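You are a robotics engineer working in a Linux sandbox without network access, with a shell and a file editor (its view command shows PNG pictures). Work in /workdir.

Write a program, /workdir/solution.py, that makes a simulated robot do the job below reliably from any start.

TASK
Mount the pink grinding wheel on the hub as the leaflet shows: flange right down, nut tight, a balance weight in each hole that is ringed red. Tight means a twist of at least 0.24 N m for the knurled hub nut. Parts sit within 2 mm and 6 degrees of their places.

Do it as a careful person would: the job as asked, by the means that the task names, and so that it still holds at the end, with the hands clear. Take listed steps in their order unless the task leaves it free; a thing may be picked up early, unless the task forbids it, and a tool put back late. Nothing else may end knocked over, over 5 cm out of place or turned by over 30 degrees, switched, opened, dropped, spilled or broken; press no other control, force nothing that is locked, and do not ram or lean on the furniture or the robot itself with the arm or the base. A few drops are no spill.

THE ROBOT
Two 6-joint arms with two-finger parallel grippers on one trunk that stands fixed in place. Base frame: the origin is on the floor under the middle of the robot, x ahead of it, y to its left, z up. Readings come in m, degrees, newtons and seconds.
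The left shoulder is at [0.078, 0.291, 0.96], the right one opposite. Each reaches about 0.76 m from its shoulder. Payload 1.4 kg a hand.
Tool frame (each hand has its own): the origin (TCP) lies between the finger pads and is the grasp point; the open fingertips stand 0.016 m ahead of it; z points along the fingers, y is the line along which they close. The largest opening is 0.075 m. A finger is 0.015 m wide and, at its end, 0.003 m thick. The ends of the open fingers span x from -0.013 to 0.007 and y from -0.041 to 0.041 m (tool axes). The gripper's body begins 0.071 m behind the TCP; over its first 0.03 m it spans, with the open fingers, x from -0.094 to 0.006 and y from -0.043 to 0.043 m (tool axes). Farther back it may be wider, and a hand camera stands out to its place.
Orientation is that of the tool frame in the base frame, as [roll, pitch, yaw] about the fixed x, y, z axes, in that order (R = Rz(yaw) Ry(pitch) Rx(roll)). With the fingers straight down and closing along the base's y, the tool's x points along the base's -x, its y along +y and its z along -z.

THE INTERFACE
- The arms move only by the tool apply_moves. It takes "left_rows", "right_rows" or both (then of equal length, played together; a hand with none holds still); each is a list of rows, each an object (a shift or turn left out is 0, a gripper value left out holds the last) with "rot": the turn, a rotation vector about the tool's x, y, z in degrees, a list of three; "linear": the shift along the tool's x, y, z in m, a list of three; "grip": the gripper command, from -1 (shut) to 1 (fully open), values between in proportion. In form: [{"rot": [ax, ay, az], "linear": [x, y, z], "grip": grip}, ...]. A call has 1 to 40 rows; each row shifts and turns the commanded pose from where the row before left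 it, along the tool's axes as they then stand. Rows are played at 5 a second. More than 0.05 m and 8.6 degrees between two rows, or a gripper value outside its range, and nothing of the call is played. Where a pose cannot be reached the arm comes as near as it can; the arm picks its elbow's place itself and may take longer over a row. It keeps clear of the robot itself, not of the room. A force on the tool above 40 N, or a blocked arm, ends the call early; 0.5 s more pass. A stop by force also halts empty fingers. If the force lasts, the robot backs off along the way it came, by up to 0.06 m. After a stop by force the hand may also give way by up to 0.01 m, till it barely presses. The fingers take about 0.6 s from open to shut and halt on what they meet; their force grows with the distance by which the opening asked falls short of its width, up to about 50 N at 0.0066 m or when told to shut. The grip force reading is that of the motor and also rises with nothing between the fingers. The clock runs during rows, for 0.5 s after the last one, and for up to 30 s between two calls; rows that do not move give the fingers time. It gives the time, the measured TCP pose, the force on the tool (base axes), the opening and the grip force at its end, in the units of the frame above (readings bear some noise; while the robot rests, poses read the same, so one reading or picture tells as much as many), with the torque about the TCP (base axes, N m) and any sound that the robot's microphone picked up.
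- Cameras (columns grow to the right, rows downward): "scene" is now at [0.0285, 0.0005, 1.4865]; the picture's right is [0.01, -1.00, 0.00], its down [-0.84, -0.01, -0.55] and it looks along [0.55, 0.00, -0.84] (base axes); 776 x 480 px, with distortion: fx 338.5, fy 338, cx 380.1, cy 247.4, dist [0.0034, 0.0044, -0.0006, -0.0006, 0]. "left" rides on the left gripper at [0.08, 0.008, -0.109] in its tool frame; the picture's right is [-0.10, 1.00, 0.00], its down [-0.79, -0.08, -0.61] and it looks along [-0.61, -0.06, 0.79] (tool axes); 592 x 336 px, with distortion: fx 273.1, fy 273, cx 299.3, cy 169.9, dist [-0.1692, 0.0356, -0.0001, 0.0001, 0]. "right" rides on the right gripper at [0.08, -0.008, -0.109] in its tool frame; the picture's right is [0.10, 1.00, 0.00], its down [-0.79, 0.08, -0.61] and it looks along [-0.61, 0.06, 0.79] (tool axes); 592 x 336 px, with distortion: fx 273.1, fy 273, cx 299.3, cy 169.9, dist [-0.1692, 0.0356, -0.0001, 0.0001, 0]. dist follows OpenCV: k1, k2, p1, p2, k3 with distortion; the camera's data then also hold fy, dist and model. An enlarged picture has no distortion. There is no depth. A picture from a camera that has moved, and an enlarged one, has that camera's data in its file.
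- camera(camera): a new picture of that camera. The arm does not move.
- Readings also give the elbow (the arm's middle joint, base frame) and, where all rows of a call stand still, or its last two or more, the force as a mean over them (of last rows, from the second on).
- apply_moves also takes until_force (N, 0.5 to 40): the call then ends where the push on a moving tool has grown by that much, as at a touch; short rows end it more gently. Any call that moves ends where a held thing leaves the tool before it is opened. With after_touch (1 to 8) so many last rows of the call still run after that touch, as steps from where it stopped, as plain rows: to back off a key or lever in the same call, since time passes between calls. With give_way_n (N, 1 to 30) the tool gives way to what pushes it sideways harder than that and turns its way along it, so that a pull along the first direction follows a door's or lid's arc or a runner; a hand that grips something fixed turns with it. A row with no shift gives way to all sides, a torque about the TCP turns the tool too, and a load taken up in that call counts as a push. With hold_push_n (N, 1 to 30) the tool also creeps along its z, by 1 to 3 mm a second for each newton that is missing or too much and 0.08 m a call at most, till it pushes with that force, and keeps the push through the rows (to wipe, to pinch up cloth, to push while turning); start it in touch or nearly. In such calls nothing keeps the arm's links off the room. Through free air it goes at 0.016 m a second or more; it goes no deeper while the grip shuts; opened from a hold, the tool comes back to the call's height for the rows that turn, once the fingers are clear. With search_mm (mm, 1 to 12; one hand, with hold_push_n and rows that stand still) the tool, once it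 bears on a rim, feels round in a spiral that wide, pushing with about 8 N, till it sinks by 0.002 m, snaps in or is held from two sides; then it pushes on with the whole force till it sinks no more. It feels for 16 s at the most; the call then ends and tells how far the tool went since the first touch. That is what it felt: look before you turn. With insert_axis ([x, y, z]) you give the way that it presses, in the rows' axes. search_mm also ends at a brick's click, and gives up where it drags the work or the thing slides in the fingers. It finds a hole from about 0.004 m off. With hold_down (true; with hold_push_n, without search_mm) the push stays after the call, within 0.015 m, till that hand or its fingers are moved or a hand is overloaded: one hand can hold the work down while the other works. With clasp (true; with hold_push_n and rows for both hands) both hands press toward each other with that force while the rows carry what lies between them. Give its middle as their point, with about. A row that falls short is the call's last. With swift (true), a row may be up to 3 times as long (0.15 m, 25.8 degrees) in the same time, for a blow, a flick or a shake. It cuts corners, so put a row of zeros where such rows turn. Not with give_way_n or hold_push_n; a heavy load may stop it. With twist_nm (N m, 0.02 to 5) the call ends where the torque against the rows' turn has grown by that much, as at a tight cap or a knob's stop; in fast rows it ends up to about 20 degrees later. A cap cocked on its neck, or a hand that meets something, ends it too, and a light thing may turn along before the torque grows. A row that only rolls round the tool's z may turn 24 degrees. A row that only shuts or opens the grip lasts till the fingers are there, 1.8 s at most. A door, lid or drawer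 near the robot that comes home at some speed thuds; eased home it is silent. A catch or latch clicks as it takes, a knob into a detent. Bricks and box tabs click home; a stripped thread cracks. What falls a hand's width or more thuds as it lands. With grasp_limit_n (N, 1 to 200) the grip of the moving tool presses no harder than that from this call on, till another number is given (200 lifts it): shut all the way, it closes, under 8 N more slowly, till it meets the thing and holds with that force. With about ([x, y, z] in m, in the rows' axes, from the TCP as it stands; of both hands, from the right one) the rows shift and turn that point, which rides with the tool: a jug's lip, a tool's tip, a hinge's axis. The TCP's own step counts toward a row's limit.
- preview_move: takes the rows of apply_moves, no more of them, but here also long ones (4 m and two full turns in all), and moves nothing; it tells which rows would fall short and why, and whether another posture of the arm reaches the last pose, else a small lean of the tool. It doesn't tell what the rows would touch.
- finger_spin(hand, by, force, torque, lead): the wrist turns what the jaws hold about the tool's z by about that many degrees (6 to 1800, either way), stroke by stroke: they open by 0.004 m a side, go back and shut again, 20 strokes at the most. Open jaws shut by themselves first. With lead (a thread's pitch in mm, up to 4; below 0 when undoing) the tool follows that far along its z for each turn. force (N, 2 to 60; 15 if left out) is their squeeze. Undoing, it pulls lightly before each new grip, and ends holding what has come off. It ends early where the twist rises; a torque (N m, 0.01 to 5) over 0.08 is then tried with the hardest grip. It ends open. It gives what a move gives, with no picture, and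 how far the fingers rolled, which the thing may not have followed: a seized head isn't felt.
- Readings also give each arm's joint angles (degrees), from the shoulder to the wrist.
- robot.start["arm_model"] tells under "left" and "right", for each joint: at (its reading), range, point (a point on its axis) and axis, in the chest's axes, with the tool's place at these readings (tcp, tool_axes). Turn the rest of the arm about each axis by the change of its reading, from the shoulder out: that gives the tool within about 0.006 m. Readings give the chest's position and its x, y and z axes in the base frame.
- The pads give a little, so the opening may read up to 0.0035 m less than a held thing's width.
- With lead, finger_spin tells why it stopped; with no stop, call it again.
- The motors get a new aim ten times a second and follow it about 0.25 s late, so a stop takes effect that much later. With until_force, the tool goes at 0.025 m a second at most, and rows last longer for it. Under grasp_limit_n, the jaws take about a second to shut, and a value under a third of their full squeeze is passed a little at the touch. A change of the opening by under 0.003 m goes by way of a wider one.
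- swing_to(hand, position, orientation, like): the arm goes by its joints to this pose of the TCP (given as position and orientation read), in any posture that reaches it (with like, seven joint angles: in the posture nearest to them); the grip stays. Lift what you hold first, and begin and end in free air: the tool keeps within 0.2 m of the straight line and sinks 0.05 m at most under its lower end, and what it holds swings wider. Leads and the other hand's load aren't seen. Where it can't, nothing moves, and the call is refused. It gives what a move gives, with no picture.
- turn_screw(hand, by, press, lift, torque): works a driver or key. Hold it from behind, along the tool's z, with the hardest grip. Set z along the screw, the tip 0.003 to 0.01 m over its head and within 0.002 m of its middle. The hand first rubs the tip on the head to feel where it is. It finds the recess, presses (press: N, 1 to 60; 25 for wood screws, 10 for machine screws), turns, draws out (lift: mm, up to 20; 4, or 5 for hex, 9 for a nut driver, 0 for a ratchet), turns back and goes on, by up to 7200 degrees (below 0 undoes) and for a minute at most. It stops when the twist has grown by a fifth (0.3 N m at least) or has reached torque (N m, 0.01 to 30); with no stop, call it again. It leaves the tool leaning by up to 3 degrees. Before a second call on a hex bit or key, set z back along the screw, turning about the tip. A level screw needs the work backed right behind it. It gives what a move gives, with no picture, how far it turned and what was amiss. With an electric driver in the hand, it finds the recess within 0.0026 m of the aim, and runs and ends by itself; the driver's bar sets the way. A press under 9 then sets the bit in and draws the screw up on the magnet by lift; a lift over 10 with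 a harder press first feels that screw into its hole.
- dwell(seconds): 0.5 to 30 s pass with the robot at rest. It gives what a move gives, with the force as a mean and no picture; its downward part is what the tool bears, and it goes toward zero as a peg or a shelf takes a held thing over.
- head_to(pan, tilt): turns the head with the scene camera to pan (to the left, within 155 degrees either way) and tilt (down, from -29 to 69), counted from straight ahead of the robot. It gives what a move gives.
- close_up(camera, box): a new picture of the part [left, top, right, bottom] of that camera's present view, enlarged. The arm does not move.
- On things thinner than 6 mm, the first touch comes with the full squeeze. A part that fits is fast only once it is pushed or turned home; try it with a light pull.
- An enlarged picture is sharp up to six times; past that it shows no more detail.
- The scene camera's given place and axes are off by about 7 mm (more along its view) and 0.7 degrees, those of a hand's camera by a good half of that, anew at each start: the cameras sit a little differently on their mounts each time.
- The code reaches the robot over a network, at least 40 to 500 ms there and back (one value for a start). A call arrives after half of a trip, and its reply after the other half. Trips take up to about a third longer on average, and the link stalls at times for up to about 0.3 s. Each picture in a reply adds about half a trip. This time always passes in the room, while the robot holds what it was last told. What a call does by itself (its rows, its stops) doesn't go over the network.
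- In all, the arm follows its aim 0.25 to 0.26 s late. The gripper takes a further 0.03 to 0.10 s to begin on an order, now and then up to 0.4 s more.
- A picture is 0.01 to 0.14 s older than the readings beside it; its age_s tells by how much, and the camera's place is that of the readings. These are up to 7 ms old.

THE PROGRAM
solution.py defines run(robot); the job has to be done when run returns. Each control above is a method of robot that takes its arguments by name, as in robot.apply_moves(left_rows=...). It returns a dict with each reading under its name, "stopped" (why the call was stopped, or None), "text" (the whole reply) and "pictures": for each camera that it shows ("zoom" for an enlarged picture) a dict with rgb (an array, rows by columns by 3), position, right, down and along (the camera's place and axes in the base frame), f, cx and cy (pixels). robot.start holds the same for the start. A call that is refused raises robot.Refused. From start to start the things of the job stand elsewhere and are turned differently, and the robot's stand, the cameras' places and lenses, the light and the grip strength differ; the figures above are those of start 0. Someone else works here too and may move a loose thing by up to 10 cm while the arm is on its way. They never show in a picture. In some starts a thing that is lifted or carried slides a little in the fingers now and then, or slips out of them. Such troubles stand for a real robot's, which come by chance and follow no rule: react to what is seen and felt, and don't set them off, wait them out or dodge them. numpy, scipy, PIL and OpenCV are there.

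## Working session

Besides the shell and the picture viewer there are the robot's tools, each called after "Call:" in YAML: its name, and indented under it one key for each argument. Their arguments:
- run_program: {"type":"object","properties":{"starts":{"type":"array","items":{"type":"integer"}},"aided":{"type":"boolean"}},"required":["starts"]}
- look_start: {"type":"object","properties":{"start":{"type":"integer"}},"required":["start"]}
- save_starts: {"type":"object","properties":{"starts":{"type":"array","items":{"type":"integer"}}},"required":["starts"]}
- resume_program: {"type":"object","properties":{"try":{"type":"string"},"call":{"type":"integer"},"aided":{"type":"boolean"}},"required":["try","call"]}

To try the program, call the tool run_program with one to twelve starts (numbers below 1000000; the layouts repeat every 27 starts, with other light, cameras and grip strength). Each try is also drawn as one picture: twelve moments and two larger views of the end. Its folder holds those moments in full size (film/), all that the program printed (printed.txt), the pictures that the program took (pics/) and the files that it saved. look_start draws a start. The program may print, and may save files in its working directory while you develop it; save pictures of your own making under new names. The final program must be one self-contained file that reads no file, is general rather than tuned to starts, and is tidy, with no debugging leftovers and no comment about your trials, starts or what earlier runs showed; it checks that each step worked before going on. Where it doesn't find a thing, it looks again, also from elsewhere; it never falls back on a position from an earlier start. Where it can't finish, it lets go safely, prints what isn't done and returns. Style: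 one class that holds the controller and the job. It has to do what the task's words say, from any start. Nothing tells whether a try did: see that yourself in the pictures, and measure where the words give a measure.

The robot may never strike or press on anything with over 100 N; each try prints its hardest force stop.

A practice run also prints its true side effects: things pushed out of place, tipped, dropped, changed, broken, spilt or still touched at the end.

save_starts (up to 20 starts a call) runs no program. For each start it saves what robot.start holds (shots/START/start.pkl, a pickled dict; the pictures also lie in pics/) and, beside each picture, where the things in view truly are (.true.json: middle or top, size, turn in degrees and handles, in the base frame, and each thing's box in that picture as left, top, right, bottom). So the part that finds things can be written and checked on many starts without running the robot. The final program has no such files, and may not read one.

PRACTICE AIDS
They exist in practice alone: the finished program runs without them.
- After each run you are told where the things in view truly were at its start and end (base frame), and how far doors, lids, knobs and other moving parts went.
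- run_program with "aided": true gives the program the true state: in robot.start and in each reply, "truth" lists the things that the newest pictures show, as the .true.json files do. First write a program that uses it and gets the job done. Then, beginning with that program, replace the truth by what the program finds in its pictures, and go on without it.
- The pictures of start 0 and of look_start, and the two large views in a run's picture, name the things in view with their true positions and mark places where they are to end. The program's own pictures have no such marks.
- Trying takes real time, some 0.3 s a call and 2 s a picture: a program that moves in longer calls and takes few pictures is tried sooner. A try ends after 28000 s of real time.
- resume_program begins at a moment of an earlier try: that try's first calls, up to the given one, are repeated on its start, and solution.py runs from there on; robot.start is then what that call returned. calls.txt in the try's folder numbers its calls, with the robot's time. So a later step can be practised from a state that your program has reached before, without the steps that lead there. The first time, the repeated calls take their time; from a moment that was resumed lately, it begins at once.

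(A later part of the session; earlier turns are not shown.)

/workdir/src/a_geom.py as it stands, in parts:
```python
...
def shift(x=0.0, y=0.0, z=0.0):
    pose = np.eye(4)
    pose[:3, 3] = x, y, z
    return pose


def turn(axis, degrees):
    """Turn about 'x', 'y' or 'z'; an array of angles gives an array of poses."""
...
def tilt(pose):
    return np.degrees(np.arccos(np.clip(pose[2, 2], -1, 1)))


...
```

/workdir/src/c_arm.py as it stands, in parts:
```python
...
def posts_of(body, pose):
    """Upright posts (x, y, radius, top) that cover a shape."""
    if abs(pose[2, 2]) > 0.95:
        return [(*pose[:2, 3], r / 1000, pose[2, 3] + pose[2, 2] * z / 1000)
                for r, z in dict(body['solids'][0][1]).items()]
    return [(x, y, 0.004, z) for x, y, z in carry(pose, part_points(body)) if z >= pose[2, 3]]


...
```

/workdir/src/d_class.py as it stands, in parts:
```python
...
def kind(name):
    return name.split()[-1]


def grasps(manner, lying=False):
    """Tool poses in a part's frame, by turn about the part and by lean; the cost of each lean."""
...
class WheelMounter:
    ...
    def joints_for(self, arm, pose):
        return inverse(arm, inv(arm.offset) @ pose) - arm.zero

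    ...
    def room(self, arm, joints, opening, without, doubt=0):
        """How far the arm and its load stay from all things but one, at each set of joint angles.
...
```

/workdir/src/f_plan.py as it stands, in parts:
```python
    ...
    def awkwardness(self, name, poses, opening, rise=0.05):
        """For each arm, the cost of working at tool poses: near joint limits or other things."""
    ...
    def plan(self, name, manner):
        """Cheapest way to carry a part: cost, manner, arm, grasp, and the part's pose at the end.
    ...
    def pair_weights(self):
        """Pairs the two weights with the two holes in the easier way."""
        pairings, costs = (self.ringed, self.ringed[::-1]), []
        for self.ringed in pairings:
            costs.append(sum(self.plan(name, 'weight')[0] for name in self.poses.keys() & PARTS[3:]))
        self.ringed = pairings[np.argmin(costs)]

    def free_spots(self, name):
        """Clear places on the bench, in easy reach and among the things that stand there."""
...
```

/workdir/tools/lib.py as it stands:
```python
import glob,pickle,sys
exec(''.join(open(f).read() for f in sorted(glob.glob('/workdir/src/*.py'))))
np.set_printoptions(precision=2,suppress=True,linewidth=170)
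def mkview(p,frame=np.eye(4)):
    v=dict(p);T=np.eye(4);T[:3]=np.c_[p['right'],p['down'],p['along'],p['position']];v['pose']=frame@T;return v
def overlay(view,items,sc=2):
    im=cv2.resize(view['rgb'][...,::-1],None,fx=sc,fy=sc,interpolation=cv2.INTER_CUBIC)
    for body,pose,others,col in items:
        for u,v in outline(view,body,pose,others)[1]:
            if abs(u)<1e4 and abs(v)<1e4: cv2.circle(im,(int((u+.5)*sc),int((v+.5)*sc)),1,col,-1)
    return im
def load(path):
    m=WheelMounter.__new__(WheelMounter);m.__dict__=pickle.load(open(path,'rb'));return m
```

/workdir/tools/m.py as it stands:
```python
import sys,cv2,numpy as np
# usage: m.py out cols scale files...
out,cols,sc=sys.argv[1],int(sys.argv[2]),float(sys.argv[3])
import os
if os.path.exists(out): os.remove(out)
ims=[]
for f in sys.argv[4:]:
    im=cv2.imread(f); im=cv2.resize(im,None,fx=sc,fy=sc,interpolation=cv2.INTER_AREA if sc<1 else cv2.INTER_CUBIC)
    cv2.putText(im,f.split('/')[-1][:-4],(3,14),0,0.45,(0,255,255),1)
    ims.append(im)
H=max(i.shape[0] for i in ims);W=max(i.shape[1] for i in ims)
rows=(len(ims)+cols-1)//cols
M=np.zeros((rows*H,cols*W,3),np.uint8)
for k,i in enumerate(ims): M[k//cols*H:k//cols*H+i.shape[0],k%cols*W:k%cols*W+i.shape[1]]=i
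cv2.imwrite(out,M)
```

```bash
cd /workdir; awk -F'[][ ]' '$2>=136 && $2<=170' runs/062_start89/log.txt | cut -c1-150; grep -A3 "^\[744" runs/062_start89/log.txt | cut -c1-170|head -5; python3 tools/m.py /tmp/m.png 2 0.75 runs/062_start89/pics/145_zoom.png $(ls runs/062_start89/fit01[4-6]*flange.jpg | tail -5)
```

```text
[136 t170.9]   grip (0.075,) 0.0748 0.0
[137 t176.6]     follow r 1 [ 18.  61.  57.  32. -24. -29.] err [ 0.53 -0.26  0.62 -0.07 -0.2   0.21] bias [-0.2 -0.1 -0.1 -0.2 -0.1 -0.2] lag [0.3 1.
[138 t176.6]   fit flange q 0.05 d [-4.4  2.3 12.2  0.5 -0.6  0.5] at [598.1 -42.6 753.1] tilt 1.0
[138 t176.6] PROBLEM the flange is not where it was
[138 t176.6] SURVEY []
[140 t183.3]     follow r 1 [-50.  -5.  84.  80.   0.  -1.] err [-0.22  0.21 -0.51 -0.3   0.01 -0.65] bias [-0.2 -0.2 -0.  -0.1 -0.1 -0.1] lag [0.3 1.
[145 t185.2]   fit flange q 0.47 d [-23.3  -0.6   5.3   0.    0.2   0.1] at [464.3  10.1 845.8] tilt 0.4
[145 t185.2] INSPECT flange q 0.29 aside -0.0 height -8.1 tilt 4.6 yaw -1.7
[146 t185.2]   fit flange q 0.39 d [-19.7  -4.9  -4.4  -0.1  -0.4  19.4] at [586.4  41.  738.4] tilt 0.4
[147 t185.2]   fit flange q 0.12 d [ 31.6 -28.4  -2.8   0.1   0.7  -0.6] at [ 441.7 -169.3  740. ] tilt 0.7
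[148 t185.2]   fit flange q 0.10 d [-46.4  37.8   5.7  -0.2  -0.1  12.5] at [ 451.8 -194.4  748.5] tilt 0.2
[149 t185.2]   fit flange q 0.12 d [ 45.3 -33.4  -3.1  -0.1  -0.5  37.8] at [ 442.6 -169.6  739.7] tilt 0.5
[150 t185.2]   fit flange q 0.09 d [26.7  2.3 34.7 -0.7 -0.6 35.4] at [ 429.1 -112.4  777.5] tilt 0.9
[151 t185.2]   fit nut q 0.65 d [-0.4 -1.2  1.4  0.1  0.3  0.1] at [ 461.  -112.   744.2] tilt 0.3
[152 t185.2]   fit weight q 0.70 d [ 1.7 -0.2 -1.   0.4 -0.2 -0.1] at [ 402.8 -126.9  741.8] tilt 0.4
[153 t185.2]   fit weight q 0.76 d [ 3.5 -0.7 -1.4  0.2 -0.3 -0. ] at [ 507.2 -224.   741.4] tilt 0.4
[155 t185.2]   fit flange q 0.28 d [ 57.3 -18.8  -7.7  -0.9  -1.5   9.3] at [ 834.9 -135.   735.1] tilt 1.7
[156 t185.2]   fit flange q 0.23 d [ 85.9 -12.1 -27.7  -1.3   0.    0.4] at [ 857.5 -140.7  715.1] tilt 1.3
[157 t185.2]   fit flange q 0.24 d [61.2  7.8 -7.8  0.9 -1.6 12.1] at [ 834.7 -133.8  735. ] tilt 1.9
[158 t185.2]   fit flange q 0.39 d [-20.   -5.3  -3.2  -0.   -0.3  19.4] at [585.5  40.9 739.6] tilt 0.3
[159 t185.2]   fit flange q 0.17 d [ 11.   52.4 -34.4  -0.7   1.2  -1.8] at [592.4 748.9 708.4] tilt 1.4
[160 t191.4]   grip (0.075,) 0.075 0.0
[161 t196.7]     follow l 1 [-12.  45.  60.  54.  36.  59.] err [-0.51 -0.14 -0.06 -0.23 -0.3  -0.85] bias [ 0.1 -0.1 -0.1  0.2 -0.  -0. ] lag [0.2 1.
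[162 t196.7]   fit x q 0.79 d [-3.8 -3.  -0.1  0.2  0.3 -0.7] at [483.7   7.8 742.7] tilt 0.6
[164 t196.7]   fit flange q 0.82 d [ 27.2 -16.1  -0.6  -0.3   0.2  20.4] at [583.3  41.8 742.1] tilt 0.4
[165 t202.9]     follow l 1 [50. -4. 84. 81.  0. -0.] err [-0.38  0.52 -0.95  0.73  0.13 -0.14] bias [ 0.2 -0.3  0.1  0.1 -0.1  0. ] lag [0.3 1.2 0.7 
[166 t203.7] PLAN flange 207.1 left lean 45 [ -13.   76.   51.   33.   42. -118.] [-52.  90.  23.  38. -38. 127.] [ 553.58 -115.1   742.78]
[166 t203.7] PICK ['left', 'flange', 'flange', 0.02]
[167 t205.1]   grip (0.075,) 0.075 0.1
[168 t210.8]     follow l 1 [ -10.   69.   55.   40.   43. -114.] err [ 0.49 -0.2   0.67  0.47 -0.24  0.68] bias [ 0.1 -0.2 -0.  -0.  -0.  -0.1] lag [
[169 t210.8]   fit flange q 0.77 d [-2.8  0.2 -3.   0.5  0.7 -1.1] at [580.5  42.  739.1] tilt 0.8
[170 t212.3]   grip (0.06,) 0.06 0.1
[744 t947.2]   fit weight q 0.76 d [ 3.4 -0.6 -1.3  0.2 -0.2  0. ] at [ 507.1 -224.   741.5] tilt 0.3
[744 t947.2] PLAN flange 30.3 right lean 50 [ 20.  80.  34.  27. -32. -29.] [ -2.  67.  57.  43. -47. -66.] [ 585.72 -204.01  742.78]
[744 t947.2] PICK ['right', 'flange', 'flange', 0.04]
[745 t950.9]   grip (0.075,) 0.0748 0.1
[746 t957.3]     follow r 1 [ 17.  68.  51.  25. -33. -31.] err [-0.51 -0.47  1.6  -0.53 -0.41 -0.21] bias [-0.1 -0.1 -0.2 -0.   0.  -0. ] lag [0.4 1.6 1.3 1.2 1.2 0.9][ WARN:0@0.008] global loadsave.cpp:275 findDecoder imread_('runs/062_start89/pics/145_zoom.png'): can't open/read file: check file path/integrity
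Traceback (most recent call last):
  File "/workdir/tools/m.py", line 8, in <module>
    im=cv2.imread(f); im=cv2.resize(im,None,fx=sc,fy=sc,interpolation=cv2.INTER_AREA if sc<1 else cv2.INTER_CUBIC)
                         ~~~~~~~~~~^^^^^^^^^^^^^^^^^^^^^^^^^^^^^^^^^^^^^^^^^^^^^^^^^^^^^^^^^^^^^^^^^^^^^^^^^^^^^^^
cv2.error: OpenCV(4.12.0) /io/opencv/modules/imgproc/src/resize.cpp:4208: error: (-215:Assertion failed) !ssize.empty() in function 'resize'
```

View /tmp/m.png

```text
The path /tmp/m.png does not exist. Please provide a valid path.
```

```bash
cd /workdir; R=runs/062_start89; python3 tools/m.py /tmp/m.png 2 0.75 $R/fit0146_flange.jpg $R/fit0164_flange.jpg $R/film/04* $R/fit0210_flange.jpg; cp $R/cp0153_flange.pkl data/cp/s89_153.pkl; ls $R/*.pkl | head -4
```

```text
runs/062_start89/cp0015_wheel.pkl
runs/062_start89/cp0113_wheel.pkl
runs/062_start89/cp0135_flange.pkl
runs/062_start89/cp0153_flange.pkl
```

View /tmp/m.png

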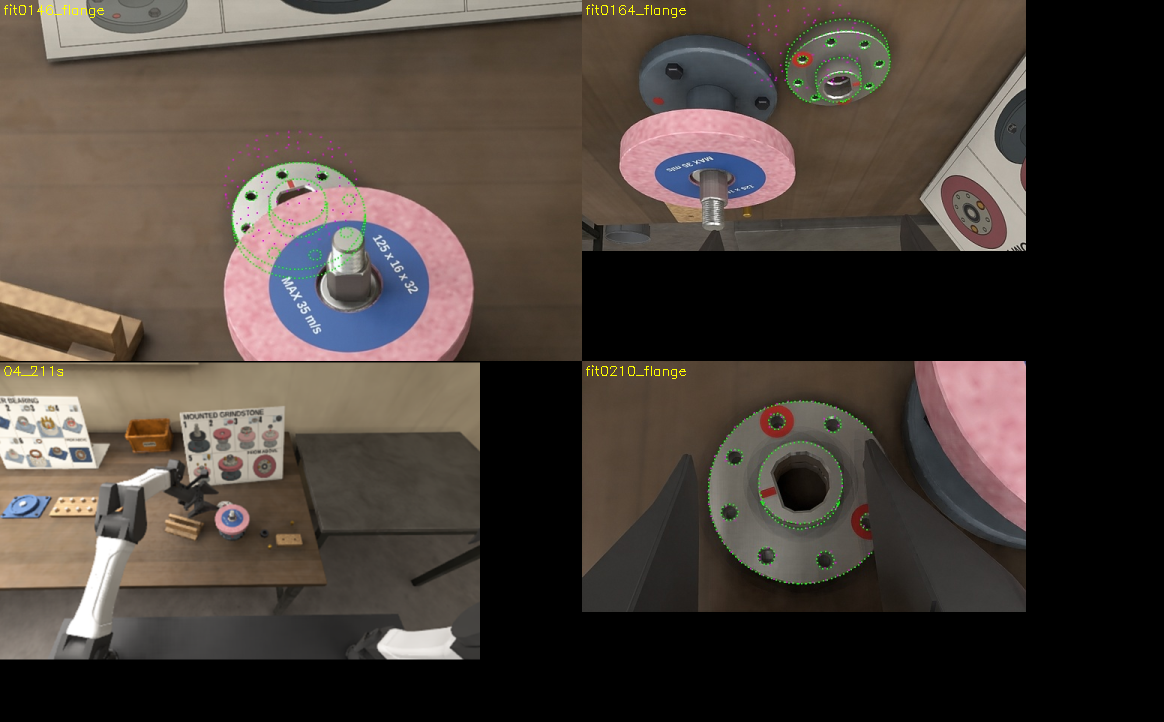

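```bash
cd /workdir; cat > /tmp/a.py <<'E'
exec(open('/workdir/tools/lib.py').read())
import time
m=load('data/cp/s89_153.pkl');m.poses['flange']=shift(.5833,.0418,.7421)@turn('z',20)
print(m.poses['hub'][:3,3],[s[:2,3] for s in m.free_spots('flange')])
O,lc=grasps('flange');P=m.poses['flange']
for op in (.06,.05,.042,0.0):
  for cant in (0,-10,10,-20,20):
    t=time.time();c=m.awkwardness('flange',P@O@turn('x',cant),op)
    o=''
    for k,a in enumerate(m.arms):
        i,j=np.unravel_index(c[k].argmin(),c[k].shape);T=P@O[i,j]@turn('x',cant);q=m.joints_for(a,np.array([T,T@shift(z=-.035),shift(z=.05)@T]))
        o+=' | %s %.1f lean %d %s room %s'%(a.name[0],c[k].min(),-50+5*j,q[0].astype(int),(m.room(a,q,op,'flange',.15)*1000).round())
    print(op,cant,o,'%.1fs'%(time.time()-t))
E
python3 /tmp/a.py
```

```text
[0.49 0.01 0.74] [array([ 0.55, -0.12]), array([0.56, 0.12])]
0.06 0  | l 17.5 lean -35 [ -14   76   42   44   32 -116] room [-1.  7.  4.] | r 791.4 lean -45 [  42   74   56   19   35 -133] room [-58. -36. -27.] 0.1s
0.06 -10  | l 32.8 lean -40 [ -13   84   29   54   39 -118] room [-1. -1.  2.] | r 730.0 lean -50 [ 19  76  55  14 -38 133] room [-25. -14. -22.] 0.1s
0.06 10  | l 2.3 lean -40 [ -13   79   39   42   38 -105] room [5. 7. 6.] | r 725.3 lean -20 [  36   76   38   46    8 -133] room [-37. -25. -15.] 0.1s
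0.06 -20  | l 14.5 lean 50 [-16  74  44  38  49  76] room [-1. 20.  6.] | r 1083.4 lean -40 [ 22  68  68   6 -22 134] room [-32. -25. -19.] 0.1s
0.06 20  | l 2.4 lean -35 [ -14   72   53   28   33 -102] room [3. 7. 8.] | r 872.5 lean -40 [  39   66   73    1   19 -133] room [-58. -44. -31.] 0.1s
0.05 0  | l 8.6 lean -35 [ -14   76   42   44   32 -116] room [3. 7. 8.] | r 791.4 lean -45 [  42   74   56   19   35 -133] room [-59. -35. -27.] 0.1s
0.05 -10  | l 9.4 lean 50 [-17  73  45  36  46  65] room [-0. 17.  8.] | r 730.0 lean -50 [ 19  76  55  14 -38 133] room [-24. -13. -18.] 0.1s
0.05 10  | l 2.3 lean -35 [ -14   78   38   44   32 -104] room [ 8. 14. 11.] | r 725.3 lean -20 [  36   76   38   46    8 -133] room [-36. -25. -15.] 0.1s
0.05 -20  | l 5.8 lean 50 [-16  74  44  38  49  76] room [ 1. 22. 10.] | r 1083.4 lean -40 [ 22  68  68   6 -22 134] room [-27. -20. -17.] 0.1s
0.05 20  | l 1.7 lean -35 [ -14   72   53   28   33 -102] room [ 5. 12. 12.] | r 872.5 lean -40 [  39   66   73    1   19 -133] room [-58. -42. -31.] 0.1s
0.042 0  | l 7.5 lean -35 [ -14   76   42   44   32 -116] room [ 6.  7. 12.] | r 791.4 lean -45 [  42   74   56   19   35 -133] room [-58. -35. -27.] 0.1s
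0.042 -10  | l 2.4 lean 50 [-17  73  45  36  46  65] room [ 3. 19. 12.] | r 730.0 lean -50 [ 19  76  55  14 -38 133] room [-23. -12. -15.] 0.1s
0.042 10  | l 2.3 lean -35 [ -14   78   38   44   32 -104] room [ 9. 15. 14.] | r 725.3 lean -20 [  36   76   38   46    8 -133] room [-35. -25. -15.] 0.1s
0.042 -20  | l 3.8 lean 50 [-16  74  44  38  49  76] room [ 2. 23. 13.] | r 1083.4 lean -40 [ 22  68  68   6 -22 134] room [-25. -16. -16.] 0.1s
0.042 20  | l 1.4 lean -30 [ -15   71   54   30   28 -101] room [ 6. 16. 14.] | r 724.2 lean 55 [ 21  82  31  34 -48 -57] room [-9.  0.  1.] 0.1s
0.0 0  | l 1.9 lean 35 [-22  71  43  37  24  39] room [ 5. 23. 27.] | r 791.4 lean -45 [  42   74   56   19   35 -133] room [-44. -32. -27.] 0.1s
0.0 -10  | l 0.6 lean 40 [-20  68  51  32  32  57] room [11. 15. 28.] | r 106.4 lean -40 [ 19  88  23  46 -33 119] room [-3. 13. 13.] 0.1s
0.0 10  | l 2.2 lean -35 [ -14   78   38   44   32 -104] room [12. 15. 23.] | r 725.3 lean -20 [  36   76   38   46    8 -133] room [-34. -25. -15.] 0.1s
0.0 -20  | l 0.6 lean 40 [-21  62  65  17  31  59] room [ 8.  8. 27.] | r 242.3 lean -25 [ 22  79  35  41 -17 113] room [-7.  2. 15.] 0.1s
0.0 20  | l 0.9 lean 30 [-21  70  46  31  21   0] room [ 6. 20. 20.] | r 256.1 lean 50 [ 22  83  26  39 -43 -60] room [-4.  9. 16.] 0.1s
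```

```bash
cd /workdir; mkdir -p data/mc; python3 - <<'E'
import glob,shutil,os
for d in sorted(glob.glob('runs/05[04]_start*')+glob.glob('runs/062_start*')):
    s=int(d.split('start')[-1])
    for n in('flange','nut','first'):
        f=sorted(glob.glob(f'{d}/cp*_{n}.pkl'))
        if f and not os.path.exists(f'data/mc/{n}_{s%27:02d}.pkl'): shutil.copy(f[0],f'data/mc/{n}_{s%27:02d}.pkl')
E
ls data/mc | wc -l; cat > tools/mc.py <<'E'
# mc.py PART N : plan costs after random moves of that part
exec(open('/workdir/tools/lib.py').read())
def cases(tag,N):
    name={'first':'first weight'}.get(tag,tag);r={'flange':.038,'nut':.016,'first':.006}[tag]
    for f in sorted(glob.glob(f'/workdir/data/mc/{tag}_*.pkl')):
        L=int(f[-6:-4]);rng=np.random.default_rng(L);k=0
        for _ in range(100):
            m=load(f)
            a,d=rng.uniform(0,2*np.pi),rng.uniform(.05,.1)
            P=shift(d*np.cos(a),d*np.sin(a))@m.poses[name]@turn('z',rng.uniform(-20,20))
            posts=np.array(m.clutter+[p for o in m.poses if o not in(name,*m.mounted) for p in posts_of(m.shapes[o],m.poses[o])])
            if (norm(posts[:,:2]-P[:2,3],axis=1)-posts[:,2]).min()<r+.003 or P[0,3]<m.poses['hub'][0,3]-.2: continue
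            m.poses[name]=P;yield L,k,m,name;k+=1
            if k==N: break
if __name__=='__main__':
    C=[]
    for L,k,m,name in cases(sys.argv[1],int(sys.argv[2])):
        if 'weight' in name: m.pair_weights()
        c,_,a,G,E=m.plan(name,kind(name))[:5];C.append(c);P=m.poses[name]
        if c>float(sys.argv[3]): print(L,k,'c%.0f'%c,a.name[0],'l%d'%(180-tilt(G)),'at',(P[:2,3]*1000).astype(int),'from hub',((P-m.poses['hub'])[:2,3]*1000).astype(int),m.joints_for(a,P@G).astype(int),'stop' if E[2,3]<m.bench+.03 else '',flush=True)
    C=np.array(C);print(len(C),[(t,int((C>t).sum())) for t in(10,20,30,50,100,300)])
E
(python3 tools/mc.py flange 5 40 > /tmp/f.txt &  python3 tools/mc.py nut 5 30; python3 tools/mc.py first 3 30; wait); cat /tmp/f.txt
```

```text
78
130 [(10, 0), (20, 0), (30, 0), (50, 0), (100, 0), (300, 0)]
4 1 c58 r l40 at [462   3] from hub [-45 -46] [ 39  41 108 -19  -3  -4] 
78 [(10, 9), (20, 1), (30, 1), (50, 1), (100, 0), (300, 0)]
1 2 c21617 r l60 at [728 -42] from hub [ 185 -206] [22 89 23  8 13  6] stop
2 0 c1174 l l35 at [685  91] from hub [124  -9] [-27  80  35  37 -24 134] stop
2 1 c1465 l l50 at [709  76] from hub [149 -25] [-14  82  29  20  24  18] 
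8 1 c59 r l54 at [659 -12] from hub [138  -2] [ 19  77  42  15 -33 -24] stop
8 3 c122 r l50 at [675 -11] from hub [154  -1] [ 21  81  32  21 -19 -14] stop
26 3 c142 r l54 at [642  55] from hub [ 91 -56] [ 25  81  36  13 -26 -24] stop
130 [(10, 54), (20, 9), (30, 7), (50, 6), (100, 5), (300, 3)]
```

```bash
cd /workdir; grep "PLAN second" runs/062_start85/log.txt; awk -F'[][ ]' '$2>=580 && $2<=616' runs/062_start85/log.txt | grep -v "fit \|TEXT" | cut -c1-210; R=runs/062_start85;  ls $R/film | tr '\n' ' '; python3 tools/m.py /tmp/m.png 2 0.8 $(ls $R/fit059*jpg | tail -2) $R/film/11*
```

```text
[519 t796.8] PLAN second weight 13.5 right lean 40 [ 21.  27. 140. -35. -36. -37.] [ 22.  62.  52.  49. -38. 101.] [529.24  27.94 818.3 ]
[581 t872.1]   SIGHT from seat [-1.6 -0.3  7.4] axis [-0.4 -1.5] yaw -76.4
[582 t874.9]     tap [ 0.   -0.32  0.   -0.42  0.16  0.  ] got [-0.16  0.23 -0.41  0.25  0.13 -0.22]
[584 t874.9]   SIGHT from seat [-1.4 -0.6  7.3] axis [-0.5 -1.3] yaw -76.4
[585 t877.7]     tap [ 0.   -0.28  0.   -0.42  0.    0.  ] got [-0.03 -0.17  0.29 -0.58  0.03  0.19]
[587 t877.7]   SIGHT from seat [-0.3 -0.1  6.9] axis [-1.1 -1.8] yaw -76.5
[587 t877.7]   settle 47 calls, left [ 1.1  0.4  3.6 -1.8  1.1  1.5]
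[588 t881.5]     dip 0.012 got [ 0.1   0.89 -0.42 -0.26 -0.78 -0.07] lead [-0.06  2.54  0.13  0.84  0.76 -0.12]
[590 t881.5]   SIGHT from seat [0.3 1.2 6.1] axis [-1.2 -2.5] yaw -76.5
[591 t889.0]     work_in (2.5,) got [-0.24  1.44 -1.05 -0.06 -1.38  0.02] lead [ 0.24 -0.44  1.62  1.01  3.29 -0.07]
[593 t889.0]   SIGHT from seat [0.7 2.1 0. ] axis [ 0.4 -3.3] yaw -76.6
[595 t896.5]   STOPPED at [ 22.7  70.   39.1  57.2 -35.6 102.8] F [12.0, 2.7, 1.2] rows 30 [[72.5, 36.2, 59.8], [72.5, 36.7, 61.3], [72.5, 36.6, 62.8]]
[596 t897.4]   RESYNC at [ 22.6  68.4  39.8  55.6 -35.9 102.6] cmd [ 22.6  70.1  38.7  57.5 -35.7 102.7] F [-12.3, -3.9, -0.3]
[596 t897.4]     work_in () got [-0.01  2.82 -4.89  1.16 -0.32 -0.96] lead [ 0.1   1.63 -0.7   1.62  0.3   0.15]
[599 t897.4]   SIGHT from seat [0.7 2.  1.1] axis [-1.1 -3.9] yaw -76.0
[599 t897.4] RELEASE ['right']
[602 t902.1]   grip (0.02,) 0.0197 0.0
[603 t904.2]   STOPPED at [ 20.1  67.   39.8  58.7 -37.  100.3] F [3.0, 0.6, -0.5] rows 9 [[67.0, 33.9, 63.3], [66.9, 32.3, 65.5], [66.9, 32.3, 65.5]]
[604 t905.1]   RESYNC at [ 20.2  67.8  38.8  58.9 -37.1 100.2] cmd [ 20.1  67.   39.8  58.7 -37.  100.3] F [7.7, 2.2, 0.1]
[605 t908.0]   STOPPED at [ 20.   69.4  40.4  59.1 -37.8 100.1] F [5.9, 1.1, 0.9] rows 13 [[71.3, 32.3, 65.5], [71.3, 32.3, 65.5], [71.3, 32.3, 65.5]]
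[606 t908.9]   RESYNC at [ 20.   70.5  39.1  58.8 -38.  100.2] cmd [ 20.   69.4  40.4  59.1 -37.8 100.1] F [11.9, 2.7, 0.8]
[606 t908.9] PROBLEM the right arm was stopped in row 12 (right hand): the force on the tool passed its limit at 40 N (the readings are from after the stop); the commanded pose is now the measured one
[607 t910.1]   grip (0.0346,) 0.0348 0.0
[608 t912.2]   STOPPED at [ 17.4  71.2  40.   58.2 -40.9  97.7] F [0.7, -1.4, -1.2] rows 9 [[73.1, 33.2, 67.8], [73.4, 31.0, 70.3], [73.4, 31.0, 70.3]]
[609 t913.1]   RESYNC at [ 17.3  72.4  39.7  58.7 -41.   97.7] cmd [ 17.4  71.2  40.   58.2 -40.9  97.7] F [12.8, 1.4, -0.2]
[610 t915.5]   STOPPED at [ 17.4  69.5  42.7  58.8 -39.7  97. ] F [1.5, -0.3, 0.6] rows 14 [[69.5, 34.8, 65.5], [69.4, 33.8, 66.7], [69.2, 32.9, 67.9]]
[611 t916.4]   RESYNC at [ 17.3  71.7  41.8  59.4 -39.7  97. ] cmd [ 17.4  69.5  42.7  58.8 -39.7  97. ] F [12.3, 1.7, -1.7]
[611 t916.4] PROBLEM the right arm was stopped in row 9 (right hand): the force on the tool passed its limit at 40 N (the readings are from after the stop); the commanded pose is now the measured one
[612 t917.7]   grip (0.044,) 0.0436 0.0
[613 t920.5]   STOPPED at [ 14.5  74.1  40.6  58.5 -39.3  94.1] F [11.4, 3.0, -2.1] rows 10 [[75.1, 33.3, 70.3], [75.1, 33.3, 70.3], [72.8, 34.0, 68.9]]
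[614 t921.4]   RESYNC at [ 14.8  74.2  40.8  58.  -39.5  93.9] cmd [ 14.5  74.1  40.6  58.5 -39.3  94.1] F [5.4, 1.4, 0.1]
[615 t924.8]   STOPPED at [ 15.1  71.2  40.8  59.5 -39.2  93.5] F [9.3, 1.4, -1.6] rows 16 [[70.7, 34.1, 69.0], [70.6, 33.3, 70.3], [70.6, 33.3, 70.3]]
[616 t925.7]   RESYNC at [ 14.9  71.7  40.8  58.8 -39.3  93.6] cmd [ 15.1  71.2  40.8  59.5 -39.2  93.5] F [8.5, 1.5, -1.3]
[616 t925.7] PROBLEM the right arm was stopped in row 14 (right hand): the force on the tool passed its limit at 40 N (the readings are from after the stop); the commanded pose is now the measured one
00_0s.png 01_28s.png 02_79s.png 03_118s.png 04_185s.png 05_257s.png 06_388s.png 07_542s.png 08_670s.png 09_753s.png 10_889s.png 11_988s.png 
```

View /tmp/m.png

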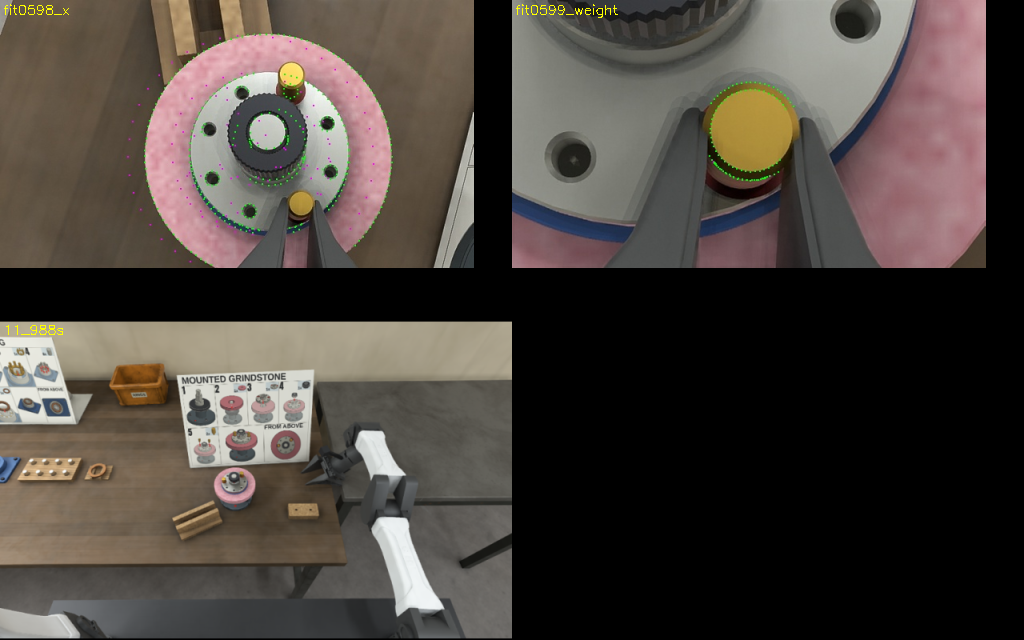

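```bash
cd /workdir && ls && wc -l src/*.py && ls runs | tail -20
```

```text
backup
data
pics
runs
shots
solution.py
src
start0
tools
  137 src/a_geom.py
  219 src/b_vision.py
  123 src/c_arm.py
  364 src/d_class.py
  256 src/e_look.py
   81 src/f_plan.py
  218 src/g_handle.py
   70 src/h_nut.py
   70 src/i_job.py
 1538 total
054_start82
055_start69
056_start69
057_start57
058_start55
059_start82
060_start82
061_start69
062_start77
062_start78
062_start79
062_start80
062_start81
062_start83
062_start84
062_start85
062_start86
062_start87
062_start88
062_start89
```

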